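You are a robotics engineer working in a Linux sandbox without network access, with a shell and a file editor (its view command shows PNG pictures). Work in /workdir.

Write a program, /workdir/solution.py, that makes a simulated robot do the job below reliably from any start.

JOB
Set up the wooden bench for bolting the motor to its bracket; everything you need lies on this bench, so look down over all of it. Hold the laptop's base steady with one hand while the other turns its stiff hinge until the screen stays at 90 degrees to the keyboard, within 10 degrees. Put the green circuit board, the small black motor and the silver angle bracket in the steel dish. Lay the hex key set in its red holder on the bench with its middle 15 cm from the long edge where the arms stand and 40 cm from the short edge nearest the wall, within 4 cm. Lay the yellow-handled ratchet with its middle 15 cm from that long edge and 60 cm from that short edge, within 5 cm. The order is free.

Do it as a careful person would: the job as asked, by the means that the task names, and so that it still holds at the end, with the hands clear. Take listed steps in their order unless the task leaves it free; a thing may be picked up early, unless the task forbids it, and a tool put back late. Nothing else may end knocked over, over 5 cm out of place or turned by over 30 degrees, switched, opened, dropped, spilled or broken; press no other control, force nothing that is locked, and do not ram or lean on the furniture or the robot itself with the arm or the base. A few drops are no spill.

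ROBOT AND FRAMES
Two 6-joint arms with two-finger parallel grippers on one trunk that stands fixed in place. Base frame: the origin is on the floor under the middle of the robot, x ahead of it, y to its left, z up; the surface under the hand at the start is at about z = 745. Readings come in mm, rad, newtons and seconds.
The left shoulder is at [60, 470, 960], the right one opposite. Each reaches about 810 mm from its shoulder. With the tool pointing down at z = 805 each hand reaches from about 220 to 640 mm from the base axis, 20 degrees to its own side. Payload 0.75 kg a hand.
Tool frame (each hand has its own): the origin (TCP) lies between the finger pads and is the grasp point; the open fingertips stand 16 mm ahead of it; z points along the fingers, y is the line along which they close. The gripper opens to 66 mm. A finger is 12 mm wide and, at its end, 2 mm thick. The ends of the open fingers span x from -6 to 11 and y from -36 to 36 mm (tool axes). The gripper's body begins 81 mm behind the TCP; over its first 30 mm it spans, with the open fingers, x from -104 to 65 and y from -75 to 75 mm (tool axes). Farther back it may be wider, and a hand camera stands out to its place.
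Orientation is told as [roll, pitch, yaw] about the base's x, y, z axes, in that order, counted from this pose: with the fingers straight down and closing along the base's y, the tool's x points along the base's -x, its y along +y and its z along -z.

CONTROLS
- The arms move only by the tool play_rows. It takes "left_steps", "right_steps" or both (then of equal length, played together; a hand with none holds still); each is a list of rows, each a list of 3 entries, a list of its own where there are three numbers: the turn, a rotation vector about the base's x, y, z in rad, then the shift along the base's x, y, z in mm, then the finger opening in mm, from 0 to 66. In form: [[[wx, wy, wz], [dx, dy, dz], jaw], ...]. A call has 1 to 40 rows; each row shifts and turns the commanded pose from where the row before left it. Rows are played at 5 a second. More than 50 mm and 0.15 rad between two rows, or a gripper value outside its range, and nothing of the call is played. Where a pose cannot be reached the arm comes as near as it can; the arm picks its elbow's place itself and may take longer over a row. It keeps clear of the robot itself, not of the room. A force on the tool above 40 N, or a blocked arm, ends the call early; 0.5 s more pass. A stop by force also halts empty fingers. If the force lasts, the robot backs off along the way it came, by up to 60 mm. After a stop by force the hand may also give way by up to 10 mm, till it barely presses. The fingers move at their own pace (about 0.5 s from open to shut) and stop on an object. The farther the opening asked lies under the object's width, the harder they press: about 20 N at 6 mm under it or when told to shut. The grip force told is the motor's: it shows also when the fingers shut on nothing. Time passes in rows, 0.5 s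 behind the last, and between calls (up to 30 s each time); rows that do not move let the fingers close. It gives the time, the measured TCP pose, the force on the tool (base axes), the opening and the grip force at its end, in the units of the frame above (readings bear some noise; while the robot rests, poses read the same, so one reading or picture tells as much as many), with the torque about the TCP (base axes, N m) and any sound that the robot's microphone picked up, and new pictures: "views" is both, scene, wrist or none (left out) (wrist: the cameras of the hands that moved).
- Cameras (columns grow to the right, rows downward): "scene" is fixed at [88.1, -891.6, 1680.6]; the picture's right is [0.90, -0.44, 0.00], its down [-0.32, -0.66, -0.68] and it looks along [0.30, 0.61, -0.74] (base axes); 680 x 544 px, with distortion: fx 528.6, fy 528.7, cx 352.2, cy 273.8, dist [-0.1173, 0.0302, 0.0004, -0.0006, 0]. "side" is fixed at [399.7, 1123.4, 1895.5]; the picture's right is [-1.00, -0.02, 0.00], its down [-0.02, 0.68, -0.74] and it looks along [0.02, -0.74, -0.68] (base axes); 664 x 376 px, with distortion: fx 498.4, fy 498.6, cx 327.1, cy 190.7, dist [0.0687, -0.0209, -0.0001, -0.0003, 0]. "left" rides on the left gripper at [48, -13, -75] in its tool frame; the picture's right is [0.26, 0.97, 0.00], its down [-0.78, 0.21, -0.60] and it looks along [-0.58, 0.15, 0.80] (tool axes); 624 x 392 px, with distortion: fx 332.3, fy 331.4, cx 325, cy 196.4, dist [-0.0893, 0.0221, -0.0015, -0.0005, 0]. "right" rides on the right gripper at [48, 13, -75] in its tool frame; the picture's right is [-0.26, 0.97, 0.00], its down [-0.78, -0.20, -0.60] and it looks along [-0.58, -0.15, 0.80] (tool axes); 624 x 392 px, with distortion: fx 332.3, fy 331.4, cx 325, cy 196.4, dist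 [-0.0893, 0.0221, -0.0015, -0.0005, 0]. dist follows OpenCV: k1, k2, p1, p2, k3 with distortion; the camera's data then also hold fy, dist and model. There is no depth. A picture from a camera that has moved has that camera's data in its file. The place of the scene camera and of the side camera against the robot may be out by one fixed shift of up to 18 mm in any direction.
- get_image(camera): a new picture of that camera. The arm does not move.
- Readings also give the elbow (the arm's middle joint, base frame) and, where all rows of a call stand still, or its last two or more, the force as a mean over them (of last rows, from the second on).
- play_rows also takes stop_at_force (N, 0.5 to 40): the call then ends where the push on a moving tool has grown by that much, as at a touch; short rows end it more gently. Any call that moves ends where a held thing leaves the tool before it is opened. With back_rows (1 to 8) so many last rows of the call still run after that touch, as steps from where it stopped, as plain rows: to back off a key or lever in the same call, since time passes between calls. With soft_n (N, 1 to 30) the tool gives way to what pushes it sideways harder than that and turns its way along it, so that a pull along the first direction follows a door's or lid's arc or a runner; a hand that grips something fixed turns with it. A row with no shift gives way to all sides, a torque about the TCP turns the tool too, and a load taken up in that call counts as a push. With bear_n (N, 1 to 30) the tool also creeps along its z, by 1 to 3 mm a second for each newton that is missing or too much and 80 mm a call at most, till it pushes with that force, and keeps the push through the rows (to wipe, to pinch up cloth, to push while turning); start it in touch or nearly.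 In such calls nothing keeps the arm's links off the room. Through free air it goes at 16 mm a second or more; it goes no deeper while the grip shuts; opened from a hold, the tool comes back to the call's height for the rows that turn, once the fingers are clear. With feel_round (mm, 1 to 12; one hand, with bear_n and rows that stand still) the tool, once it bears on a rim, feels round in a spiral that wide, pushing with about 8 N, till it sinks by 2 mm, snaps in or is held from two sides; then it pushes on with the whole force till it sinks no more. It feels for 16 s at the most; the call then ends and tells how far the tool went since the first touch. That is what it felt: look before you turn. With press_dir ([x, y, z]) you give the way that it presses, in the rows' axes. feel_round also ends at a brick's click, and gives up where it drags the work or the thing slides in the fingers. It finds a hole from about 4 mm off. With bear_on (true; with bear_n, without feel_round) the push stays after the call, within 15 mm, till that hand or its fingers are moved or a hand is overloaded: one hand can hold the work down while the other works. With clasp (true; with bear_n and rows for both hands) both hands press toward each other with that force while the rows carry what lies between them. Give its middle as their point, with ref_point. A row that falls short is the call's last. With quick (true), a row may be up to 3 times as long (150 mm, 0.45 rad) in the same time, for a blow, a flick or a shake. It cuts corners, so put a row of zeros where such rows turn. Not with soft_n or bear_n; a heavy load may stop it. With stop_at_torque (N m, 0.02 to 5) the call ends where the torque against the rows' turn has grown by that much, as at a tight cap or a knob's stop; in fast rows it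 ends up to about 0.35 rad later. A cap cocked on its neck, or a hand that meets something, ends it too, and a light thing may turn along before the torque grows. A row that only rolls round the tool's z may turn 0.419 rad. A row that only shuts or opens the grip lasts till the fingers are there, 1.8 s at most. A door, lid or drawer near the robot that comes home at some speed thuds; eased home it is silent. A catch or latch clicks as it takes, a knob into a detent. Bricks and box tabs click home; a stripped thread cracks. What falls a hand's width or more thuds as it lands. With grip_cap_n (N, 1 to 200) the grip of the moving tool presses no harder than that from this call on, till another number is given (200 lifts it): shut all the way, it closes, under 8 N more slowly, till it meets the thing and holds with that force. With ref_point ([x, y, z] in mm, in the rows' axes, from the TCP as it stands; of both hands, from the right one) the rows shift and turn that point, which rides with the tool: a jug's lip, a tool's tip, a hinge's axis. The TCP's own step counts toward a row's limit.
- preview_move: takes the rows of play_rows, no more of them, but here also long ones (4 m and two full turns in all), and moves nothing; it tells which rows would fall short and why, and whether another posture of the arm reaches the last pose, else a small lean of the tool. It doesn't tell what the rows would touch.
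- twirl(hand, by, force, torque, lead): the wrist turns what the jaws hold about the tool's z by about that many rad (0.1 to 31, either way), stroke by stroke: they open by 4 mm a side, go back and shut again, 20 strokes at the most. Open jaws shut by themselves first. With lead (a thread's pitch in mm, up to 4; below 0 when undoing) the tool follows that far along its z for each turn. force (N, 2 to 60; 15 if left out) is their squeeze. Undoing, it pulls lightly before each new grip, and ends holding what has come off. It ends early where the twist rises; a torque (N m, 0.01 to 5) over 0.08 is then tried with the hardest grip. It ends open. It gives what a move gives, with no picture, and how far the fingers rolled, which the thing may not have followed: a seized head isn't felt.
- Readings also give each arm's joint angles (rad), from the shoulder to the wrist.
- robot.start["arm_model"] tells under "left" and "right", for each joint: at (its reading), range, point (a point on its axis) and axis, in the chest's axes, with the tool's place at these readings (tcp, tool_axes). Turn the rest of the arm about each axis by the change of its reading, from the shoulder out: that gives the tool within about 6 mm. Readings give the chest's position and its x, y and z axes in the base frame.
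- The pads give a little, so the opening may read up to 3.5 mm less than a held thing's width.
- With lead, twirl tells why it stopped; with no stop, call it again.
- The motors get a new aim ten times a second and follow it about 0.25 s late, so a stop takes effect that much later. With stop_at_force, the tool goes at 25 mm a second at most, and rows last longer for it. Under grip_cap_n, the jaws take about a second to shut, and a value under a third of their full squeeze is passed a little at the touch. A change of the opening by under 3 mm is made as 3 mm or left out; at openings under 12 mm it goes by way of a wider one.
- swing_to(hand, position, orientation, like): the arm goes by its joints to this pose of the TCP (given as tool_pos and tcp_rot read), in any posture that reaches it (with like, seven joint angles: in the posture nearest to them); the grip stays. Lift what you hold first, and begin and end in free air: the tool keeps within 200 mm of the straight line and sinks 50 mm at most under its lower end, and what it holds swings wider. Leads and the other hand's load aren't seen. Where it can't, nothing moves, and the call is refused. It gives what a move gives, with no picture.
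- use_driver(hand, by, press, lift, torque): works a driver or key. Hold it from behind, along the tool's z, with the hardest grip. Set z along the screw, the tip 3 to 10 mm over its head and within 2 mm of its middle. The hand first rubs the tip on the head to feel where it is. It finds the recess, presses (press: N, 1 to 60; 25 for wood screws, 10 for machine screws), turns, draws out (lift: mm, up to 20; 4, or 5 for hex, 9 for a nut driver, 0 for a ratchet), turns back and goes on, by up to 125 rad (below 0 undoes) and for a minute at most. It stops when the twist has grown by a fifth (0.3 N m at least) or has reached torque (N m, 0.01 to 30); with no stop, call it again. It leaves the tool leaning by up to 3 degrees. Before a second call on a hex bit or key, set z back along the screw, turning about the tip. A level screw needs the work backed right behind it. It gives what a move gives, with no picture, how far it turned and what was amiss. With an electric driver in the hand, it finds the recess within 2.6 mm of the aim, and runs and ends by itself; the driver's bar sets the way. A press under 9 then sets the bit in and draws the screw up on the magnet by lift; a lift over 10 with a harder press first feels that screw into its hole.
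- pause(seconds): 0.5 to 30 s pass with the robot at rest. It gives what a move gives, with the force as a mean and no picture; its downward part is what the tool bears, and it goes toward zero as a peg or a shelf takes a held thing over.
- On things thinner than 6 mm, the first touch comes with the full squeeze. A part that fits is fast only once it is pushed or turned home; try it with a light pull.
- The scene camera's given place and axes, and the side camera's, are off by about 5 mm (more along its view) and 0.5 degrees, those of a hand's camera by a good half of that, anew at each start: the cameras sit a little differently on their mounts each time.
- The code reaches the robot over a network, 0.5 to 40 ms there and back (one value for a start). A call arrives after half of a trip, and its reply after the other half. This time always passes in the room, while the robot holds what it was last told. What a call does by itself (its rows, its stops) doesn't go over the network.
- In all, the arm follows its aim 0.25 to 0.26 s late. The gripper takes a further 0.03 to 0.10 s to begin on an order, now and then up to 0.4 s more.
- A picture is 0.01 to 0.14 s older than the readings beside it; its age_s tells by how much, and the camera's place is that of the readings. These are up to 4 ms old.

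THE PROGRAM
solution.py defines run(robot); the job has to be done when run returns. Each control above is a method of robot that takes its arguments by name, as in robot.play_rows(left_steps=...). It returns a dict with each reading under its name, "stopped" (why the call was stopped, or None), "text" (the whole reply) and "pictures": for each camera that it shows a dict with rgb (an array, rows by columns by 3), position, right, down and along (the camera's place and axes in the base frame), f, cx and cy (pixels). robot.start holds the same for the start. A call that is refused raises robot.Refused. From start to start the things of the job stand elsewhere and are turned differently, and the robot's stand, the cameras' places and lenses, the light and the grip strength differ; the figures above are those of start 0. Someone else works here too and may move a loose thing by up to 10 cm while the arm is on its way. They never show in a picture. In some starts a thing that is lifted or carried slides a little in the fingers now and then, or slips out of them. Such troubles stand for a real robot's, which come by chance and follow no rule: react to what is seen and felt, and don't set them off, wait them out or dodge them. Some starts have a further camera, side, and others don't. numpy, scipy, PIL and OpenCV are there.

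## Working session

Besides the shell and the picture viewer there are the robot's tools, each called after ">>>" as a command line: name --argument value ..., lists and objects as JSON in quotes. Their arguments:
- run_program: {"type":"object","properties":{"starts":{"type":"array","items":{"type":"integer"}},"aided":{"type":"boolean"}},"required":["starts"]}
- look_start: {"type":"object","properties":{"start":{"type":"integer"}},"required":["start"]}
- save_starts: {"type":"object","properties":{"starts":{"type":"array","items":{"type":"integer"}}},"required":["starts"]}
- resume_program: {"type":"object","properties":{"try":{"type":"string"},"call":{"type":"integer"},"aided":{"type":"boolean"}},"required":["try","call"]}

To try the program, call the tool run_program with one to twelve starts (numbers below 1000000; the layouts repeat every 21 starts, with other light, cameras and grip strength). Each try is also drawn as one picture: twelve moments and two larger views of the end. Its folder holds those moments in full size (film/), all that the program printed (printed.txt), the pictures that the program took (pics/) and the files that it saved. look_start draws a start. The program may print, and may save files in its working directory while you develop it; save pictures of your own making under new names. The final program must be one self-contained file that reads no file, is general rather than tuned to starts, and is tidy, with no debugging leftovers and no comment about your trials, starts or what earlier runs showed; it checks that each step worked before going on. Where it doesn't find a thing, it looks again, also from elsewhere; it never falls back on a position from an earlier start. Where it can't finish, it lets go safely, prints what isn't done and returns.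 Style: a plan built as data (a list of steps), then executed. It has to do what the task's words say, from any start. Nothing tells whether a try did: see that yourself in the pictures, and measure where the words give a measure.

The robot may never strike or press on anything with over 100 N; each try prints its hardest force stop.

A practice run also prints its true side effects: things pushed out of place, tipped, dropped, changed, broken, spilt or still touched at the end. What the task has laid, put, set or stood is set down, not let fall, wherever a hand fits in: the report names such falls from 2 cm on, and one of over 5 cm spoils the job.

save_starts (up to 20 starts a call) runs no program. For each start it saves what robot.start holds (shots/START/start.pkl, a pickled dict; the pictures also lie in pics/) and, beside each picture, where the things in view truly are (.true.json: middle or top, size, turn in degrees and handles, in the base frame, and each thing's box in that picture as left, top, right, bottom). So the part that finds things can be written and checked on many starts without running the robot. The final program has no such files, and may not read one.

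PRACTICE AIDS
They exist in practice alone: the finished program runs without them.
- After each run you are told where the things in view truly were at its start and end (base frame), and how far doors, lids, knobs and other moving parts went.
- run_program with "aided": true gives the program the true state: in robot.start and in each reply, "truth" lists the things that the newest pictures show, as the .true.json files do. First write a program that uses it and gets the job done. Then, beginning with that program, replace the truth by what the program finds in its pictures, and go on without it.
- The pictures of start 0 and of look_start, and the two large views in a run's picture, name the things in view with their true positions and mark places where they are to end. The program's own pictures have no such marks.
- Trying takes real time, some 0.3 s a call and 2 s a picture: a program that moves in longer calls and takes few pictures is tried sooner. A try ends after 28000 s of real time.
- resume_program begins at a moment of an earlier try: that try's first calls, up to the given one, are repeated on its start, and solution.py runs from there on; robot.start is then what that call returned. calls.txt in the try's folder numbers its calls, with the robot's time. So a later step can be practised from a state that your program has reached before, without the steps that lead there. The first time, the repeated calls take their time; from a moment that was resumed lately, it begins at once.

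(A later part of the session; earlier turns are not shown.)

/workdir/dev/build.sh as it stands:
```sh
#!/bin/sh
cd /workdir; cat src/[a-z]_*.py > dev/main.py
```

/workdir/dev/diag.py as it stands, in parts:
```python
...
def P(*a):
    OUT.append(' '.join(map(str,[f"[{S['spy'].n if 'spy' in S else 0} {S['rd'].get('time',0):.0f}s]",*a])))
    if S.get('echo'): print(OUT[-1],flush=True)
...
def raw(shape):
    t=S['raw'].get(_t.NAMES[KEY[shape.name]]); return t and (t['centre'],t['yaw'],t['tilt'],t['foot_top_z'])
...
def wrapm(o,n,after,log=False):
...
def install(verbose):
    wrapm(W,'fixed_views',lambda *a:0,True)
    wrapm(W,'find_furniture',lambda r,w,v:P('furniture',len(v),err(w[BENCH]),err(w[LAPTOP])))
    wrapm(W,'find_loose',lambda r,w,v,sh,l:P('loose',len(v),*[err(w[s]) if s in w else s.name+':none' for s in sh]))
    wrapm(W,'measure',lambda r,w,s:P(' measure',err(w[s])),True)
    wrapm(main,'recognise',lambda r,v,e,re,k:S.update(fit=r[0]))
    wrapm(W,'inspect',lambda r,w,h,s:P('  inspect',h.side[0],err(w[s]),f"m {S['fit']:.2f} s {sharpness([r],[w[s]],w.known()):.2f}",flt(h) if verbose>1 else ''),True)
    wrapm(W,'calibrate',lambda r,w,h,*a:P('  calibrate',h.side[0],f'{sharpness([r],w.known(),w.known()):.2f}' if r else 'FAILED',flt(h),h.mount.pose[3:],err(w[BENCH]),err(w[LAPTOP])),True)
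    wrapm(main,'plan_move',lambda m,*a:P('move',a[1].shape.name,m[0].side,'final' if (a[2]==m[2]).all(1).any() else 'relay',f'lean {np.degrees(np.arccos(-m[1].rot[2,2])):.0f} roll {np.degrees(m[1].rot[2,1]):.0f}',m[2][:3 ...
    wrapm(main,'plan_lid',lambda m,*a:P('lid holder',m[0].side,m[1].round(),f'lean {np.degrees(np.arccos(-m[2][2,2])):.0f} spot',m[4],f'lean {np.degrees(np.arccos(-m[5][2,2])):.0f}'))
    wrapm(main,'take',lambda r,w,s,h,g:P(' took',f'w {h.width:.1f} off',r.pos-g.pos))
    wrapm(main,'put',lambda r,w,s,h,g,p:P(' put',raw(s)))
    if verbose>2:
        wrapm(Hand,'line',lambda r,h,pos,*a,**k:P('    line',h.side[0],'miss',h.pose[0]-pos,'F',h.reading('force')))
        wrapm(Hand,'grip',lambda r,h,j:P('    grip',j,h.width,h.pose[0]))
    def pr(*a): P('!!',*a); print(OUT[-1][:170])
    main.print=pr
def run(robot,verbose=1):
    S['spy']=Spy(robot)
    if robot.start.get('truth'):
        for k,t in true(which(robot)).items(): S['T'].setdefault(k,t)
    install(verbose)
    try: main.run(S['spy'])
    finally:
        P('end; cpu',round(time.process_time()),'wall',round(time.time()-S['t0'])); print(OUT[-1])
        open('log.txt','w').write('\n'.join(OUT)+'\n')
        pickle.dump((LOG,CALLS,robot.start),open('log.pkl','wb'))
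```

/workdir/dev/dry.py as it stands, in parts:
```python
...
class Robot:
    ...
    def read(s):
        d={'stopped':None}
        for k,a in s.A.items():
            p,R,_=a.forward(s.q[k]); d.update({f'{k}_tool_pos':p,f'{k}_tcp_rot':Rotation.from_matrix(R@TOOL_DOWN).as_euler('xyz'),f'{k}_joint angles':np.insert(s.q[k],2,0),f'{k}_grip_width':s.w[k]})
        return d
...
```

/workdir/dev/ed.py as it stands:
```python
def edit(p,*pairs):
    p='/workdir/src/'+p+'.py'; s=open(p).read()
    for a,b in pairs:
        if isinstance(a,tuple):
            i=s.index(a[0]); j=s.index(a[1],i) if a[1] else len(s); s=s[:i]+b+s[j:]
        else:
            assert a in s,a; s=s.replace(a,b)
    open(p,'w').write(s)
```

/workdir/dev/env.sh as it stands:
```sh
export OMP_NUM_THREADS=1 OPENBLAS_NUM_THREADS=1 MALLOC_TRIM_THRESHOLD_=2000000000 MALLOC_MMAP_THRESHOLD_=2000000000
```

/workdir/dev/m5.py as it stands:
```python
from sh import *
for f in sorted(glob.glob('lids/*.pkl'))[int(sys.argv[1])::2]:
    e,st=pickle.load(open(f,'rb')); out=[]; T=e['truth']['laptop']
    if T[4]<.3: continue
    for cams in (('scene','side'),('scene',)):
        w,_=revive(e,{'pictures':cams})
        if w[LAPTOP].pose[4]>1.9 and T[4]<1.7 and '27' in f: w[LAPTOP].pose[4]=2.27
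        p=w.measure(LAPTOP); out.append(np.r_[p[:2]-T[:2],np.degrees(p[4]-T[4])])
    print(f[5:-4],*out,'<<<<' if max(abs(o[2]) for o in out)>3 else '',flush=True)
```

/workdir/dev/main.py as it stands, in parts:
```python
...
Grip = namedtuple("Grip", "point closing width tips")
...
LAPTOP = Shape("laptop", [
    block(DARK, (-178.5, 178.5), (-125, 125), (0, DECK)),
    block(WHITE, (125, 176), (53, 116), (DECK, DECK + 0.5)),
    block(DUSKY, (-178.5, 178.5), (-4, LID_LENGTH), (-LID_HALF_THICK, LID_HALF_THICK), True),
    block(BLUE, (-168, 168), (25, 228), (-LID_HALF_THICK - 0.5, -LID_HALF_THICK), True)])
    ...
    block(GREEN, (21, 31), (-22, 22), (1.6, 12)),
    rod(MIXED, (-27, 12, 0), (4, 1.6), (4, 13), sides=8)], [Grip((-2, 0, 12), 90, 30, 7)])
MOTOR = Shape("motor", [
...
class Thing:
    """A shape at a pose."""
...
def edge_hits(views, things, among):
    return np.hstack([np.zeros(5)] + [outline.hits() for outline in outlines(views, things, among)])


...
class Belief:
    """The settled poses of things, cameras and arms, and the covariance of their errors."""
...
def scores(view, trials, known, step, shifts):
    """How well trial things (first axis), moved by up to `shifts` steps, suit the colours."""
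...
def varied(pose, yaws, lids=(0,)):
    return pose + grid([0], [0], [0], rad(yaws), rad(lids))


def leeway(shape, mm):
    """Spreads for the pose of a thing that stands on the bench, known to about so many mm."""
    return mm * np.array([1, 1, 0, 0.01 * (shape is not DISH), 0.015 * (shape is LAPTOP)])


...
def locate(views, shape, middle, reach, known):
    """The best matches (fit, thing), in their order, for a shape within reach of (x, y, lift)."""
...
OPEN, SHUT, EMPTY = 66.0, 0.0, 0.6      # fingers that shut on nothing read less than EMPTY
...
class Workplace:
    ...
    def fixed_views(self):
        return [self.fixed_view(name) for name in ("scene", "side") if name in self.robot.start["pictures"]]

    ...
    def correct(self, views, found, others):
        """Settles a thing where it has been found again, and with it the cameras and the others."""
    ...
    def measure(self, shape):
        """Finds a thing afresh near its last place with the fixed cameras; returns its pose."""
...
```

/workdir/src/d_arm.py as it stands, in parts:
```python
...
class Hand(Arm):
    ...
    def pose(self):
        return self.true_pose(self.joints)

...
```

```bash
cd /workdir/dev; . ./env.sh; pkill -f m5.py; python3 - <<'E'
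import sys; sys.path.insert(0,'/workdir/dev')
from ed import edit
edit('c_view',(("def lid_angle","def credit"),'''def likeliest(views, shape, poses, known):
    """The thing at the pose that suits colours and edges best; in doubt, one near the first."""
    trials, step = [Thing(shape, pose) for pose in poses], 6 if shape is LAPTOP else 3
    merit = sum(scores(view, trials, known, step, np.zeros(2, int))[:, 0, 0] for view in views)
    merit += [0.0015 * (edge_hits(views, [trial], known + [trial]) - 0.4).sum() for trial in trials]
    return trials[(merit + 0.03 * (np.abs(poses - poses[0]) < leeway(shape, 5) + 1e-6).sum(1)).argmax()]


'''))
edit('g_world',(("    def measure(self",None),'''    def measure(self, shape):
        """Finds a thing afresh near its last place with the fixed cameras; returns its pose."""
        views, known, poses = self.fixed_views(), self.known(shape), self[shape].pose[None]
        fit, found = locate(views, shape, poses[0, :3], 120, known)[0]
        if shape is LAPTOP:
            poses = np.vstack([poses, varied(poses[0] * [1, 1, 1, 1, 0], [0], np.arange(45, 140, 3))])
        if fit > 0.25:
            Belief({found: leeway(shape, 6)}).fit(views, [found], known + [found], (6, 4, 3))
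            poses = np.vstack([poses, found.pose])
        self.correct(views, likeliest(views, shape, poses, known), [])
        return self[shape].pose


'''))
edit('d_arm',("min(OPEN, max(self.width, self.held) + 12)","min(OPEN, self.width + 12)"))
E
sh build.sh; python3 - <<'E'
s=open('/workdir/dev/m5.py').read()
s=s.replace("sorted(glob.glob('lids/*.pkl'))[","[f for f in sorted(glob.glob('lids/*.pkl')) if 18<int(f[:-4].split('_')[-1])<45 or '27_12' in f][")
open('/workdir/dev/m5.py','w').write(s)
E
time (python3 m5.py 0 > o1.txt & python3 m5.py 1 > o2.txt; wait); cat o1.txt o2.txt | sort
```

```text
Still running in the background as job /tmp/bash_jobs.1000/a6ae6421779f (pid 7290).
```

```bash
cat /tmp/bash_jobs.1000/a6ae6421779f/stdout /tmp/bash_jobs.1000/a6ae6421779f/stderr
```

```text
016_start1_21 [-0.6  5.   0.7] [0.8 4.9 2.6] 
016_start1_29 [0.2 5.1 0.8] [0.2 5.2 1. ] 
016_start2_21 [0.7 4.  0.5] [0.6 3.8 0.6] 
016_start2_29 [0.7 4.1 1. ] [0.6 4.2 1. ] 
017_start0_21 [-2.6 -1.9  0.4] [-2.6 -1.5 -0.2] 
017_start0_24 [-2.6 -1.9  0.4] [-2.6 -1.7  0. ] 
017_start0_32 [-2.5 -0.8  0.7] [-2.6 -0.5  0.4] 
017_start10_21 [1.3 2.  0.7] [0.3 2.  2.5] 
017_start10_27 [1.  1.9 1.1] [0.9 2.  1.1] 
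017_start11_22 [-3.4  0.9 -0.5] [-3.4  1.  -0.9] 
017_start11_30 [-3.9  0.9 -0.1] [-3.8  1.  -0.1] 
017_start12_22 [ 0.4 -4.   0.5] [ 0.4 -3.8  1.6] 
017_start12_25 [ 0.2 -4.1  1.1] [ 0.3 -3.9  2.4] 
017_start12_32 [ 0.1 -4.1  1.3] [ 0.2 -4.   1.9] 
017_start6_21 [-1.2  3.1 -0.5] [-1.2  3.1 -0.5] 
017_start6_29 [-1.1  2.9 -0.3] [-1.2  2.9 -0.2] 
017_start7_21 [-1.8  1.2 -1.1] [-1.7  1.1 -3.9] <<<<
017_start7_28 [-2.5  1.3 -1.1] [-2.4  1.2 -1.4] 
017_start8_21 [-0.6  7.2  0.4] [-0.5  7.3  3.6] <<<<
017_start8_24 [-0.6  7.1  0.7] [-0.6  7.1 -0.2] 
017_start8_32 [-0.5  7.4  1. ] [-0.6  7.1  1. ] 
017_start9_22 [ 0.2 -0.5  0.4] [ 0.3 -0.4  2.3] 
017_start9_29 [ 0.2 -1.1  1.3] [ 0.2 -1.   1.9] 
018_start13_21 [ 0.8 -0.7  0.4] [ 0.9 -0.6 -0.8] 
018_start13_28 [ 0.8 -0.9  0.7] [ 0.8 -0.8  0.8] 
018_start14_21 [1.1 0.2 2.2] [1.1 0.3 2.6] 
018_start14_24 [1.3 0.2 2.4] [1.3 0.2 2.5] 
018_start14_31 [1.5 0.4 1.6] [1.4 0.7 2.4] 
018_start18_21 [0.4 2.5 0.3] [ 0.5  2.7 -1.2] 
018_start18_29 [0.2 2.6 0.8] [ 0.2  2.7 -0.3] 
018_start19_24 [-2.8  0.4  0.6] [-2.8  0.5  1. ] 
018_start19_33 [-1.1 -0.4  0.8] [-1.1 -0.4  2.6] 
018_start19_40 [-1.2 -0.6  1.2] [-1.2 -0.5  1.9] 
018_start20_22 [-3.2  0.6  1.6] [-3.   0.6  1.9] 
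018_start20_29 [-3.2  0.5  0.8] [-3.1  0.6  1.9] 
018_start25_22 [ 0.3 -1.7  1.4] [ 0.4 -1.7  0.4] 
018_start25_29 [-0.3 -1.6  2. ] [-0.2 -1.6  1.9] 
018_start27_12 [-2.3 -2.9  1.3] [-2.2 -3.3  3.1] <<<<
018_start27_21 [-2.8 -0.5  0.5] [-2.8 -0.6  0.7] 
018_start27_28 [-3.3 -0.4  0.7] [-3.3 -0.5  0.7] 
018_start47_22 [-0.4 -2.1  1.9] [-0.2 -2.1  1.9] 
018_start47_28 [-0.5 -2.   2.1] [-0.4 -2.   2.1] 
018_start66_22 [-0.1 -1.3  0.6] [ 0.  -1.3  0. ] 
018_start66_29 [-0.  -1.4  0.9] [ 0.  -1.5  0.4] 
018_start66_32 [-0.  -1.2  0.6] [ 0.  -1.2 -0.6] 
018_start66_41 [-0.5 -2.7  0.7] [-0.5 -2.8 -0.6] 
018_start78_21 [-1.5  3.7 -0.7] [-1.5  3.8 -0.5] 
018_start78_29 [-1.5  3.6 -0.1] [-1.5  3.7 -0.1] 
018_start79_22 [ 0.2 -3.9  2.2] [ 0.2 -3.9  2.6] 
018_start79_25 [-0.2 -4.   0.3] [-0.  -3.9  2.4] 
018_start79_32 [-0.1 -4.   0.6] [-0.1 -4.   0.7] 
018_start93_22 [-3.8  4.   0.2] [-3.6  4.1  0.6] 
018_start93_30 [-3.8  3.8  0.7] [-3.7  3.9  0.8] 

real	9m49.363s
user	19m4.101s
sys	0m0.319s
```

```bash
cd /workdir/dev; . ./env.sh; python3 - <<'E'
import sys; sys.path.insert(0,'/workdir/dev')
from ed import edit
edit('b_shapes',("Grip((-2, 0, 12), 90, 30, 7)","Grip((-2, 0, 12), 90, 30, 8)"))
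s=open('/workdir/dev/diag.py').read()
s=s.replace("    wrapm(main,'take',","""    wrapm(main,'plan_slide',lambda m,a,l,t,so:P('slide',m[0].side,f'{t:.0f}',m[1].round(),f'lean {np.degrees(np.arccos(-m[2][2,2])):.0f}',raw(LAPTOP)))
    wrapm(main,'slide_laptop',lambda m,w,t:P(' slid',raw(LAPTOP)))
    wrapm(Hand,'let_go',lambda m,h:P('  let go',h.side,h.pose[0].round(),h.width))
    wrapm(main,'take',""")
s=s.replace("def run(robot,verbose=1):","def run(robot,verbose=1,scene_only=False):\n    if scene_only: robot.start['pictures'].pop('side')")
open('/workdir/dev/diag.py','w').write(s)
E
sh build.sh
```

```text
(no output)
```

>>> run_program --starts '[17,38,27,79]' --aided true

```text
start 17: the program ran to its end; ended at 1137 s after 347 calls; force stops 2, the hardest at 40 N; side effects: none; picture: runs/020_start17/film.png
truly, at the start (base frame, mm): laptop middle [641.0, 296.0, 754.0], turned -130.0 degrees; laptop lid middle [489.0, 421.0, 857.0], turned to 130.3 degrees (shut 0.0, open 135.0); driver board middle [392.0, 201.0, 754.0], turned 29.0 degrees; steel parts dish middle [329.0, 390.0, 767.0], turned -120.0 degrees; stepper motor middle [435.0, -22.0, 774.0], turned -93.0 degrees; angle bracket middle [486.0, 110.0, 760.0], turned -6.0 degrees; hex key set middle [234.0, 104.0, 759.0], turned -174.0 degrees; packing bench top [566.0, 177.0, 745.0], turned -45.0 degrees; ratchet middle [629.0, -133.0, 761.0], turned -45.0 degrees
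truly, at the end (base frame, mm): laptop middle [641.0, 296.0, 754.0], turned -130.0 degrees; laptop lid middle [489.0, 421.0, 857.0], turned to 130.3 degrees (shut 0.0, open 135.0); driver board middle [350.0, 392.0, 758.0], turned -45.0 degrees; steel parts dish middle [343.0, 388.0, 767.0], turned -120.0 degrees; stepper motor middle [435.0, -22.0, 774.0], turned -93.0 degrees; angle bracket middle [359.0, 391.0, 782.0], turned -42.0 degrees; hex key set middle [357.0, 134.0, 759.0], turned 180.0 degrees; packing bench top [566.0, 177.0, 745.0], turned -45.0 degrees; ratchet middle [506.0, 5.0, 761.0], turned 91.0 degrees
truly, parts that move: laptop lid turns from 0 (shut) to 135 (open) degrees: 130.3 at the start, 130.3 to 130.3 on the way, 130.3 at the end
omething lies in the laptop's way
[92 388s] !! turn the laptop's screen to 90 degrees: something lies in the laptop's way
[102 428s] !! lay the hex key set at its place: what the left hand held has slipped
[142 529s] !! lay the ratchet at its place: what the right hand held has slipped
[163 586s] !! lay the ratchet at its place: the right hand was stopped: stopped in row 4 (right hand): the force on the tool passed its limit at 40 N (the readings are fr
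[179 630s] !! lay the ratchet at its place: the ratchet is not where it was
[200 692s] !! lay the ratchet at its place: the right hand was stopped: stopped in row 4 (right hand): the force on the tool passed its limit at 40 N (the readings are fr
[215 735s] !! lay the ratchet at its place: the ratchet is not where it was
[234 802s] !! lay the ratchet at its place: what the right hand held has slipped
[271 878s] !! turn the laptop's screen to 90 degrees: something lies in the laptop's way
[271 878s] !! turn the laptop's screen to 90 degrees: something lies in the laptop's way
[271 878s] !! put the motor in the dish: no way to reach the motor and its place
[278 922s] !! put the motor in the dish: no way to reach the motor and its place
[286 944s] !! put the angle bracket in the dish: no way to reach the angle bracket and its place
[294 965s] !! put the angle bracket in the dish: no way to reach the angle bracket and its place
[302 984s] !! turn the laptop's screen to 90 degrees: something lies in the laptop's way
[302 984s] !! turn the laptop's screen to 90 degrees: something lies in the laptop's way
[309 995s] !! turn the laptop's screen to 90 degrees: something lies in the laptop's way
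[309 995s] !! turn the laptop's screen to 90 degrees: something lies in the laptop's way
[309 995s] !! put the motor in the dish: no way to reach the motor and its place
[316 1042s] !! put the motor in the dish: no way to reach the motor and its place
[324 1064s] !! put the angle bracket in the dish: no way to reach the angle bracket and its place
[332 1084s] !! put the angle bracket in the dish: no way to reach the angle bracket and its place
[340 1104s] !! turn the laptop's screen to 90 degrees: something lies in the laptop's way
[340 1104s] !! turn the laptop's screen to 90 degrees: something lies in the laptop's way
[347 1114s] !! NOT DONE: put the angle bracket in the dish
[347 1114s] !! NOT DONE: put the motor in the dish
[347 1114s] !! NOT DONE: turn the laptop's screen to 90 degrees
[347 1114s] end; cpu 652 wall 1994

start 38: the program ran to its end; ended at 940 s after 282 calls; force stops 2, the hardest at 40 N; side effects: none; picture: runs/020_start38/film.png
truly, at the start (base frame, mm): laptop middle [641.0, 296.0, 754.0], turned -130.0 degrees; laptop lid middle [489.0, 421.0, 857.0], turned to 130.3 degrees (shut 0.0, open 135.0); driver board middle [392.0, 201.0, 754.0], turned 29.0 degrees; steel parts dish middle [329.0, 390.0, 767.0], turned -120.0 degrees; stepper motor middle [435.0, -22.0, 774.0], turned -93.0 degrees; angle bracket middle [486.0, 110.0, 760.0], turned -6.0 degrees; hex key set middle [234.0, 104.0, 759.0], turned -174.0 degrees; packing bench top [566.0, 177.0, 745.0], turned -45.0 degrees; ratchet middle [629.0, -133.0, 761.0], turned -45.0 degrees
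truly, at the end (base frame, mm): laptop middle [679.0, 277.0, 754.0], turned -136.0 degrees; laptop lid middle [649.0, 309.0, 860.0], turned to 49.6 degrees (shut 0.0, open 135.0); driver board middle [346.0, 399.0, 760.0], turned -45.0 degrees; steel parts dish middle [337.0, 390.0, 767.0], turned -119.0 degrees; stepper motor middle [314.0, 374.0, 781.0], turned 134.0 degrees; angle bracket middle [340.0, 409.0, 784.0], turned -136.0 degrees; hex key set middle [355.0, 142.0, 759.0], turned 90.0 degrees; packing bench top [566.0, 177.0, 745.0], turned -45.0 degrees; ratchet middle [502.0, -5.0, 761.0], turned 66.0 degrees
truly, parts that move: laptop lid turns from 0 (shut) to 135 (open) degrees: 130.3 at the start, 49.6 to 130.3 on the way, 49.6 at the end; laptop power button slides from 0 (shut) to 2 (open) mm: -0 at the start, -0 to -0 on the way, -0 at the end
[9 45s] !! turn the laptop's screen to 90 degrees: something lies in the laptop's way
[9 45s] !! turn the laptop's screen to 90 degrees: something lies in the laptop's way
[14 81s] !! put the circuit board in the dish: the circuit board lies otherwise than planned
[22 103s] !! put the circuit board in the dish: the fingers have missed the circuit board: they are 0 mm apart
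[32 126s] !! put the circuit board in the dish: the fingers have missed the circuit board: they are 0 mm apart
[42 149s] !! put the circuit board in the dish: the fingers have missed the circuit board: they are 0 mm apart
[52 172s] !! put the circuit board in the dish: the fingers have missed the circuit board: they are 0 mm apart
[62 195s] !! put the circuit board in the dish: the fingers have missed the circuit board: they are 0 mm apart
[102 326s] !! put the motor in the dish: no way to reach the motor and its place
[112 356s] !! put the motor in the dish: no way to reach the motor and its place
[145 505s] !! put the angle bracket in the dish: the left hand was stopped: stopped in row 7 (left hand): the force on the tool passed its limit at 40 N (the readings are
[145 505s] !! put the angle bracket in the dish: no way to reach the angle bracket and its place
[153 525s] !! put the angle bracket in the dish: no way to reach the angle bracket and its place
[161 548s] !! turn the laptop's screen to 90 degrees: something lies in the laptop's way
[161 548s] !! turn the laptop's screen to 90 degrees: something lies in the laptop's way
[191 649s] !! lay the ratchet at its place: what the right hand held has slipped
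[228 732s] !! turn the laptop's screen to 90 degrees: no way to reach the laptop with both hands
[228 732s] !! turn the laptop's screen to 90 degrees: no way to reach the laptop with both hands
[269 858s] !! turn the laptop's screen to 90 degrees: no way to reach the laptop with both hands
[269 858s] !! turn the laptop's screen to 90 degrees: no way to reach the laptop with both hands
[276 874s] !! turn the laptop's screen to 90 degrees: no way to reach the laptop with both hands
[276 874s] !! turn the laptop's screen to 90 degrees: no way to reach the laptop with both hands
[276 874s] !! turn the laptop's screen to 90 degrees: no way to reach the laptop with both hands
[276 874s] !! turn the laptop's screen to 90 degrees: no way to reach the laptop with both hands
[282 874s] !! NOT DONE: turn the laptop's screen to 90 degrees
[282 874s] end; cpu 513 wall 1584

start 27: the program ran to its end; ended at 463 s after 137 calls; force stops 0; side effects: none; picture: runs/020_start27/film.png
truly, at the start (base frame, mm): laptop middle [606.0, -140.0, 754.0], turned -90.0 degrees; laptop lid middle [409.0, -141.0, 857.0], turned to 130.3 degrees (shut 0.0, open 135.0); driver board middle [288.0, 7.0, 754.0], turned 90.0 degrees; steel parts dish middle [481.0, 279.0, 767.0], turned 2.0 degrees; stepper motor middle [331.0, -82.0, 774.0], turned -132.0 degrees; angle bracket middle [358.0, 11.0, 760.0], turned 2.0 degrees; hex key set middle [265.0, 230.0, 759.0], turned 175.0 degrees; packing bench top [525.0, -75.0, 745.0], turned -90.0 degrees; ratchet middle [394.0, -325.0, 761.0], turned 65.0 degrees
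truly, at the end (base frame, mm): laptop middle [606.0, -140.0, 754.0], turned -90.0 degrees; laptop lid middle [486.0, -141.0, 887.0], turned to 89.7 degrees (shut 0.0, open 135.0); driver board middle [482.0, 264.0, 758.0], turned -165.0 degrees; steel parts dish middle [479.0, 274.0, 767.0], turned 2.0 degrees; stepper motor middle [470.0, 300.0, 779.0], turned 16.0 degrees; angle bracket middle [484.0, 250.0, 782.0], turned -75.0 degrees; hex key set middle [352.0, 47.0, 759.0], turned -90.0 degrees; ratchet middle [351.0, -161.0, 761.0], turned -62.0 degrees
truly, parts that move: laptop lid turns from 0 (shut) to 135 (open) degrees: 130.3 at the start, 89.7 to 130.5 on the way, 89.7 at the end; laptop power button slides from 0 (shut) to 2 (open) mm: -0 at the start, -0 to -0 on the way, -0 at the end
[137 438s] end; cpu 234 wall 720

start 79: the program did not end by itself; ended at 751 s after 214 calls; force stops 0; side effects: none; picture: runs/020_start79/film.png
truly, at the start (base frame, mm): laptop middle [634.0, -66.0, 754.0], turned -8.0 degrees; laptop lid middle [608.0, -261.0, 857.0], turned to 130.3 degrees (shut 0.0, open 135.0); driver board middle [356.0, 105.0, 754.0], turned -30.0 degrees; steel parts dish middle [441.0, 320.0, 767.0], turned 70.0 degrees; stepper motor middle [286.0, -231.0, 774.0], turned 9.0 degrees; angle bracket middle [252.0, 11.0, 760.0], turned -9.0 degrees; hex key set middle [252.0, 293.0, 759.0], turned -114.0 degrees; packing bench top [475.0, -25.0, 745.0], turned -90.0 degrees; ratchet middle [438.0, -414.0, 761.0], turned 122.0 degrees; laptop power button middle [472.0, -145.0, 764.0], slid to -0.0 (shut 0.0, open 2.0)
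truly, at the end (base frame, mm): laptop middle [634.0, -66.0, 754.0], turned -8.0 degrees; laptop lid middle [618.0, -186.0, 886.0], turned to 90.3 degrees (shut 0.0, open 135.0); driver board middle [444.0, 332.0, 758.0], turned -1.0 degrees; steel parts dish middle [442.0, 322.0, 767.0], turned 70.0 degrees; stepper motor middle [444.0, 295.0, 779.0], turned 180.0 degrees; angle bracket middle [434.0, 344.0, 782.0], turned -91.0 degrees; hex key set middle [302.0, 90.0, 759.0], turned -120.0 degrees; packing bench top [475.0, -25.0, 745.0], turned -90.0 degrees; ratchet middle [293.0, -101.0, 761.0], turned -121.0 degrees
truly, parts that move: laptop lid turns from 0 (shut) to 135 (open) degrees: 130.3 at the start, 90.2 to 130.7 on the way, 90.3 at the end; laptop power button slides from 0 (shut) to 2 (open) mm: -0 at the start, -0 to -0 on the way, -0 at the end
[133 411s] !! lay the ratchet at its place: the ratchet is not where it was
[145 457s] !! lay the ratchet at its place: the ratchet is not where it was
[157 502s] !! lay the ratchet at its place: the ratchet is not where it was
[169 550s] !! lay the ratchet at its place: the ratchet is not where it was
[181 604s] !! lay the ratchet at its place: the ratchet is not where it was
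[214 729s] end; cpu 402 wall 1159
```

```bash
cd /workdir/runs; ls -la 020_start79 020_start17; tail -20 020_start79/printed.txt; tail -5 020_start79/calls.txt | cut -c1-300; sed -n '/ratchet/,$p' 020_start79/log.txt | cut -c1-200
```

```text
020_start17:
total 536300
drwxr-xr-x  4 agent agent      4096 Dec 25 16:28 .
drwxr-xr-x 29 agent agent      4096 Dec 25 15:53 ..
-rw-r--r--  1 agent agent      7548 Jan  1  1970 calls.txt
drwxr-xr-x  2 agent agent      4096 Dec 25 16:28 film
-rw-r--r--  1 agent agent   1023211 Jan  1  1970 film.png
-rw-r--r--  1 agent agent 548082104 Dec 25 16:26 log.pkl
-rw-r--r--  1 agent agent     15458 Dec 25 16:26 log.txt
drwxr-xr-x  2 agent agent     12288 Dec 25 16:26 pics
-rw-r--r--  1 agent agent      3157 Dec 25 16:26 printed.txt
-rw-r--r--  1 agent agent        92 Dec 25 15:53 solution.py

020_start79:
total 556004
drwxr-xr-x  4 agent agent      4096 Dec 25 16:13 .
drwxr-xr-x 29 agent agent      4096 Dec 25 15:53 ..
-rw-r--r--  1 agent agent      4579 Jan  1  1970 calls.txt
drwxr-xr-x  2 agent agent      4096 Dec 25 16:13 film
-rw-r--r--  1 agent agent   1108101 Jan  1  1970 film.png
-rw-r--r--  1 agent agent 568191164 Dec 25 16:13 log.pkl
-rw-r--r--  1 agent agent      6876 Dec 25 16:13 log.txt
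drwxr-xr-x  2 agent agent      4096 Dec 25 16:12 pics
-rw-r--r--  1 agent agent       414 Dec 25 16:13 printed.txt
-rw-r--r--  1 agent agent        92 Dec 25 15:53 solution.py
[133 411s] !! lay the ratchet at its place: the ratchet is not where it was
[145 457s] !! lay the ratchet at its place: the ratchet is not where it was
[157 502s] !! lay the ratchet at its place: the ratchet is not where it was
[169 550s] !! lay the ratchet at its place: the ratchet is not where it was
[181 604s] !! lay the ratchet at its place: the ratchet is not where it was
[214 729s] end; cpu 402 wall 1159
210 729.4 s get_image
211 750.1 s get_image
212 750.1 s get_image
213 750.9 s get_image
214 751.0 s get_image
[128 387s] move ratchet right final lean 0 roll 0 [ 300. -102.    0.] 60
[131 405s]   inspect r rat:2,-6,-1° m 0.61 s 0.35 J[ 2.1 -0.3  1.2 -6.3 -1.5  0.5] B[ 1.  4. -0.]
[133 411s] !! lay the ratchet at its place: the ratchet is not where it was
[138 424s]   calibrate l 0.46 J[ 0.7  0.4 -0.4 -3.   1.9  1.2] B[ 2. -3. -5.] [-2.3 -1.2  1.1] ben:1,-4,-1° lap:1,-1,0°,lid91/90
[141 432s]   calibrate r 0.69 J[ 2.  -0.2  1.  -6.4 -1.3  0.4] B[-1.  3. -0.] [ 0.6  0.6 -2.2] ben:1,-4,-1° lap:1,-1,0°,lid91/90
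[141 432s] loose 5 rat:1,-3,1°
[141 432s] move ratchet right final lean 0 roll 0 [ 300. -102.    0.] 60
[143 451s]   inspect r rat:1,-5,-0° m 0.57 s 0.46 J[ 2.  -0.3  0.9 -6.4 -1.3  0.5] B[-1.  3.  0.]
[145 457s] !! lay the ratchet at its place: the ratchet is not where it was
[150 469s]   calibrate l 0.49 J[ 0.7  0.3 -0.4 -3.   1.9  1.2] B[ 3. -2. -5.] [-2.3 -1.2  1.1] ben:1,-4,-1° lap:1,-1,0°,lid91/90
[153 478s]   calibrate r 0.67 J[ 2.1 -0.3  0.8 -6.7 -1.3  0.4] B[-1.  3.  1.] [ 0.6  0.6 -2.2] ben:1,-4,-1° lap:1,-1,0°,lid91/90
[153 478s] loose 6 rat:0,-2,0°
[153 478s] move ratchet right final lean 0 roll 0 [ 300. -102.    0.] 60
[155 496s]   inspect r rat:2,-5,-0° m 0.57 s 0.43 J[ 2.  -0.4  0.8 -6.7 -1.2  0.4] B[-0.  3.  1.]
[157 502s] !! lay the ratchet at its place: the ratchet is not where it was
[162 515s]   calibrate l 0.52 J[ 0.7  0.3 -0.4 -3.   1.9  1.2] B[ 3. -2. -5.] [-2.3 -1.2  1.1] ben:1,-3,-1° lap:1,-1,0°,lid91/90
[165 524s]   calibrate r 0.68 J[ 2.  -0.4  0.7 -6.7 -1.2  0.3] B[-1.  3.  1.] [ 0.6  0.6 -2.2] ben:1,-3,-1° lap:1,-1,0°,lid91/90
[165 524s] loose 7 rat:1,-2,0°
[165 524s] move ratchet right final lean 0 roll 0 [ 300. -102.    0.] 60
[167 544s]   inspect r rat:2,-5,-0° m 0.60 s 0.43 J[ 2.  -0.4  0.7 -6.7 -1.1  0.4] B[-1.  3.  1.]
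[169 550s] !! lay the ratchet at its place: the ratchet is not where it was
[174 563s]   calibrate l 0.53 J[ 0.8  0.2 -0.5 -3.   1.9  1.2] B[ 3. -1. -5.] [-2.3 -1.2  1.1] ben:1,-3,-1° lap:1,-1,0°,lid91/90
[177 572s]   calibrate r 0.66 J[ 1.9 -0.4  0.6 -6.8 -1.1  0.4] B[-1.  3.  1.] [ 0.6  0.6 -2.2] ben:1,-3,-1° lap:1,-1,0°,lid91/90
[177 572s] loose 8 rat:0,-2,0°
[177 572s] move ratchet right final lean 0 roll 0 [ 300. -101.    0.] 240
[179 598s]   inspect r rat:0,-3,-0° m 0.57 s 0.48 J[ 2.  -0.4  0.7 -6.8 -1.2  0.4] B[-1.  3.  1.]
[181 604s] !! lay the ratchet at its place: the ratchet is not where it was
[186 620s]   calibrate l 0.55 J[ 0.8  0.1 -0.5 -3.   1.9  1.2] B[ 3. -1. -5.] [-2.3 -1.2  1.1] ben:1,-3,-1° lap:1,-1,0°,lid91/90
[189 630s]   calibrate r 0.64 J[ 2.1 -0.4  0.5 -7.1 -1.2  0.2] B[-2.  3.  1.] [ 0.6  0.6 -2.2] ben:1,-3,-1° lap:1,-1,0°,lid91/90
[189 630s] loose 9 rat:1,-3,0°
[189 630s] move ratchet right final lean 0 roll 0 [ 300. -101.    0.] 240
[191 656s]   inspect r rat:1,-4,0° m 0.51 s 0.42 J[ 2.1 -0.4  0.5 -7.1 -1.2  0.2] B[-2.  3.  1.]
[193 662s]   inspect r rat:1,-4,0° m 0.54 s 0.28 J[ 2.1 -0.3  0.5 -7.1 -1.2  0.2] B[-2.  3.  1.]
[198 676s]  took w 22.3 off [-0.9 -3.3  1.9]
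[207 723s]   inspect r rat:3,-0,1° m 0.63 s 0.40 J[ 2.1  0.   0.5 -7.  -1.1  0.2] B[-3.  3. -0.]
[207 723s]  put ([293.0, -101.0, 761.0], -121.0, 0, [745.0, 777.0])
[210 729s]  measure lap:1,-1,0°,lid91/90
[212 729s]  measure key:1,2,-1°
[214 729s]  measure rat:2,2,1°
[214 729s] end; cpu 402 wall 1159
```

```bash
cd /workdir/runs; cut -c1-170 020_start17/log.txt | sed 's/J\[.*B\[[^]]*\]//' | head -120
```

```text
[4 11s] furniture 2 ben:-2,1,-0° lap:-2,2,1°,lid130/130
[6 36s]   calibrate l 0.73  [-2.9  1.8  0. ] ben:1,1,-0° lap:-1,1,1°,lid130/130
[9 45s]   calibrate r 0.74  [-2.9  0.   1.1] ben:0,-1,-0° lap:-2,1,1°,lid130/130
[9 45s] loose 4 dis:-2,1,0° key:-1,1,-0° boa:-2,1,0° rat:-4,1,-0° mot:-2,0,-1° bra:-2,1,-1°
[9 45s] lid holder right [574.  46. 776.] lean 50 spot [-103.3  210.     0. ] lean 80
[9 45s] !! turn the laptop's screen to 90 degrees: something lies in the laptop's way
[9 45s] lid holder right [574.  46. 776.] lean 50 spot [-103.3  210.     0. ] lean 80
[9 45s] !! turn the laptop's screen to 90 degrees: something lies in the laptop's way
[9 45s] move circuit board left final lean 27 roll 0 [339. 403.   4.] 315
[12 78s]   inspect l boa:-0,-1,-0° m 1.38 s 0.77 
[14 82s]   inspect l boa:-0,-1,-0° m 1.39 s 0.72 
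[19 92s]  took w 28.7 off [ 0.4 -0.6 -0.3]
[22 133s]   inspect l dis:-5,4,0° m 0.72 s 0.40 
[30 147s]   inspect l dis:-4,6,0° m 0.87 s 0.61 
[30 147s]  put ([351.0, 392.0, 760.0], -44.0, 4, [749.0, 770.0])
[30 147s] !! put the motor in the dish: no way to reach the motor and its place
[31 153s]   let go left [328. 417. 861.] 65.8
[37 170s]   calibrate l 0.68  [-2.9  1.2  0. ] ben:-0,1,-0° lap:-2,3,1°,lid130/130
[40 180s]   calibrate r 0.75  [-2.9  0.   1.1] ben:0,0,-0° lap:-1,3,1°,lid130/130
[40 180s] loose 4 mot:0,1,-1°
[40 180s] !! put the motor in the dish: no way to reach the motor and its place
[45 194s]   calibrate l 0.67  [-2.9  1.2  0. ] ben:0,0,-0° lap:-1,3,1°,lid130/130
[48 203s]   calibrate r 0.76  [-2.9  0.   1.1] ben:0,-0,-0° lap:-1,3,1°,lid130/130
[48 203s] loose 4 mot:1,1,-2°
[48 203s] move angle bracket left final lean 40 roll 0 [349. 396.  22.] 316
[51 215s]   inspect l bra:-0,-0,-0° m 1.39 s 0.65 
[53 218s]   inspect l bra:-1,-1,-0° m 1.08 s 0.42 
[59 230s]  took w 1.9 off [1.3 0.1 0.6]
[62 272s]   inspect l dis:114,-19,0°!! m 0.32 s 0.05 
[62 272s] !! put the angle bracket in the dish: no clear way for the left hand
[67 317s]   let go left [367. 412. 787.] 13.8
[73 338s]   calibrate l 0.61  [-2.9  1.2  0. ] ben:1,0,-0° lap:-1,3,1°,lid130/130
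[76 347s]   calibrate r 0.71  [-2.9  0.   1.1] ben:0,0,-0° lap:-1,3,1°,lid130/130
[76 347s] loose 4 bra:-70,-5,171°!!
[76 347s] !! put the angle bracket in the dish: no way to reach the angle bracket and its place
[81 359s]   calibrate l 0.56  [-2.9  1.2  0. ] ben:0,0,-0° lap:-1,3,1°,lid130/130
[84 368s]   calibrate r 0.68  [-2.9  0.   1.1] ben:0,0,-0° lap:-1,3,1°,lid130/130
[84 368s] loose 4 bra:-67,12,132°!!
[84 368s] !! put the angle bracket in the dish: no way to reach the angle bracket and its place
[89 380s]   calibrate l 0.63  [-2.9  1.2  0. ] ben:0,0,-0° lap:-1,3,1°,lid130/130
[92 388s]   calibrate r 0.68  [-2.9  0.   1.1] ben:0,0,-0° lap:-1,3,1°,lid130/130
[92 388s] loose 4 bra:-70,6,136°!!
[92 388s] lid holder right [576.  47. 776.] lean 50 spot [-103.3  210.     0. ] lean 80
[92 388s] !! turn the laptop's screen to 90 degrees: something lies in the laptop's way
[92 388s] lid holder right [576.  47. 776.] lean 50 spot [-103.3  210.     0. ] lean 80
[92 388s] !! turn the laptop's screen to 90 degrees: something lies in the laptop's way
[92 388s] move hex key set left final lean 14 roll 0 [354. 142.   0.] 0
[95 414s]   inspect l key:-0,-0,0° m 1.17 s 0.67 
[97 418s]   inspect l key:-1,-0,0° m 1.08 s 0.68 
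[102 428s]    STOP stopped in row 7 (left hand): the held thing left the tool; the commanded pose is now the measured one
[102 428s] !! lay the hex key set at its place: what the left hand held has slipped
[103 429s]   let go left [237. 101. 809.] 12.1
[109 440s]   calibrate l 0.59  [-2.9  1.2  0. ] ben:-0,0,-0° lap:-1,3,1°,lid130/130
[112 448s]   calibrate r 0.66  [-2.9  0.   1.1] ben:-0,0,-0° lap:-1,3,1°,lid130/130
[112 448s] loose 4 key:-1,1,-0°
[112 448s] move hex key set left final lean 14 roll 0 [354. 142.   0.] 0
[115 467s]   inspect l key:0,-1,1° m 1.15 s 0.69 
[117 470s]   inspect l key:-1,-1,1° m 1.07 s 0.68 
[122 479s]  took w 35.4 off [ 1.6 -3.6  0. ]
[132 496s]   inspect l key:-1,2,-0° m 1.24 s 0.68 
[132 496s]  put ([357.0, 134.0, 759.0], 180.0, 0, [745.0, 773.0])
[132 496s] move ratchet right final lean 36 roll 21 [507. -12.   0.] 60
[135 510s]   inspect r rat:-3,1,-0° m 0.65 s 0.63 
[137 516s]   inspect r rat:-3,1,-0° m 0.75 s 0.65 
[142 529s]    STOP stopped in row 8 (right hand): the held thing left the tool; the commanded pose is now the measured one
[142 529s] !! lay the ratchet at its place: what the right hand held has slipped
[143 531s]   let go right [ 612. -127.  804.] 12.1
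[150 544s]   calibrate l 0.60  [-2.9  1.2  0. ] ben:-0,1,-0° lap:-1,3,1°,lid130/130
[153 553s]   calibrate r 0.64  [-2.9  0.   1.1] ben:-0,1,-0° lap:-1,3,1°,lid130/130
[153 553s] loose 4 rat:-3,0,-1°
[153 553s] move ratchet right final lean 29 roll 11 [507. -12.   0.] 75
[155 566s]   inspect r rat:-4,0,0° m 0.65 s 0.64 
[157 572s]   inspect r rat:-4,0,0° m 0.64 s 0.59 
[163 586s]    STOP stopped in row 4 (right hand): the force on the tool passed its limit at 40 N (the readings are from after the
[163 586s] !! lay the ratchet at its place: the right hand was stopped: stopped in row 4 (right hand): the force on the tool passed its limit at 40 N (the readings are fr
[166 594s]   let go right [ 610. -125.  768.] 34.5
[174 609s]   calibrate l 0.61  [-2.9  1.2  0. ] ben:-0,1,-0° lap:-1,3,1°,lid130/130
[177 617s]   calibrate r 0.63  [-2.9  0.   1.1] ben:-0,1,-0° lap:-1,3,1°,lid130/130
[177 617s] loose 4 rat:-1,0,-1°
[177 617s] move ratchet right final lean 40 roll 0 [507.   1.   0.] 90
[179 630s] !! lay the ratchet at its place: the ratchet is not where it was
[180 635s]   let go right [532. -97. 806.] 65.5
[187 648s]   calibrate l 0.65  [-2.9  1.2  0. ] ben:-0,1,-0° lap:-1,3,1°,lid130/130
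[190 657s]   calibrate r 0.65  [-2.9  0.   1.1] ben:-0,0,-0° lap:-1,3,1°,lid130/130
[190 657s] loose 5 rat:-2,1,-1°
[190 657s] move ratchet right final lean 40 roll 0 [507.   1.   0.] 90
[192 671s]   inspect r rat:-2,1,-0° m 0.50 s 0.51 
[194 677s]   inspect r rat:-2,1,-0° m 0.55 s 0.56 
[200 692s]    STOP stopped in row 4 (right hand): the force on the tool passed its limit at 40 N (the readings are from after the
[200 692s] !! lay the ratchet at its place: the right hand was stopped: stopped in row 4 (right hand): the force on the tool passed its limit at 40 N (the readings are fr
[203 700s]   let go right [ 605. -124.  766.] 34.2
[210 714s]   calibrate l 0.66  [-2.9  1.2  0. ] ben:-0,0,-0° lap:-1,3,1°,lid130/130
[213 722s]   calibrate r 0.65  [-2.9  0.   1.1] ben:-0,0,-0° lap:-1,3,1°,lid130/130
[213 722s] loose 4 rat:-2,1,-0°
[213 722s] move ratchet right final lean 40 roll 0 [507.   1.   0.] 90
[215 735s] !! lay the ratchet at its place: the ratchet is not where it was
[220 750s]   calibrate l 0.66  [-2.9  1.2  0. ] ben:-1,0,-0° lap:-1,3,1°,lid130/130
[223 758s]   calibrate r 0.64  [-2.9  0.   1.1] ben:-1,0,-0° lap:-1,3,1°,lid130/130
[223 758s] loose 5 rat:-2,1,-0°
[223 758s] move ratchet right final lean 40 roll 0 [507.   1.   0.] 90
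[225 773s]   inspect r rat:-3,1,-0° m 0.57 s 0.47 
[227 779s]   inspect r rat:-1,1,-0° m 0.82 s 0.54 
[233 793s]  took w 22.3 off [-0.3  2.5  0.7]
[234 802s]    STOP stopped in row 7 (right hand): the held thing left the tool; the commanded pose is now the measured one
[234 802s] !! lay the ratchet at its place: what the right hand held has slipped
[235 803s]   let go right [ 585. -106.  871.] 12.1
[242 816s]   calibrate l 0.69  [-2.9  1.2  0. ] ben:-1,0,-0° lap:-1,3,1°,lid130/130
[245 824s]   calibrate r 0.66  [-2.9  0.   1.1] ben:-1,0,-0° lap:-1,3,1°,lid130/130
[245 824s] loose 4 rat:-3,-1,-1°
[245 824s] move ratchet right final lean 27 roll 0 [507.   1.   0.] 90
[247 836s]   inspect r rat:-2,-0,-0° m 0.95 s 0.53 
[249 841s]   inspect r rat:-2,-0,-0° m 0.59 s 0.50 
[255 854s]  took w 22.3 off [0.1 1.8 0.4]
[264 871s]   inspect r rat:1,-6,-0° m 0.94 s 0.54 
[264 871s]  put ([506.0, 5.0, 761.0], 91.0, 0, [745.0, 777.0])
[267 878s]  measure lap:-1,3,1°,lid130/130
[269 878s]  measure key:-0,1,-1°
[271 878s]  measure rat:1,-0,-0°
[271 878s] lid holder right [557.  62. 776.] lean 50 spot [-103.3  210.     0. ] lean 80
[271 878s] !! turn the laptop's screen to 90 degrees: something lies in the laptop's way
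```

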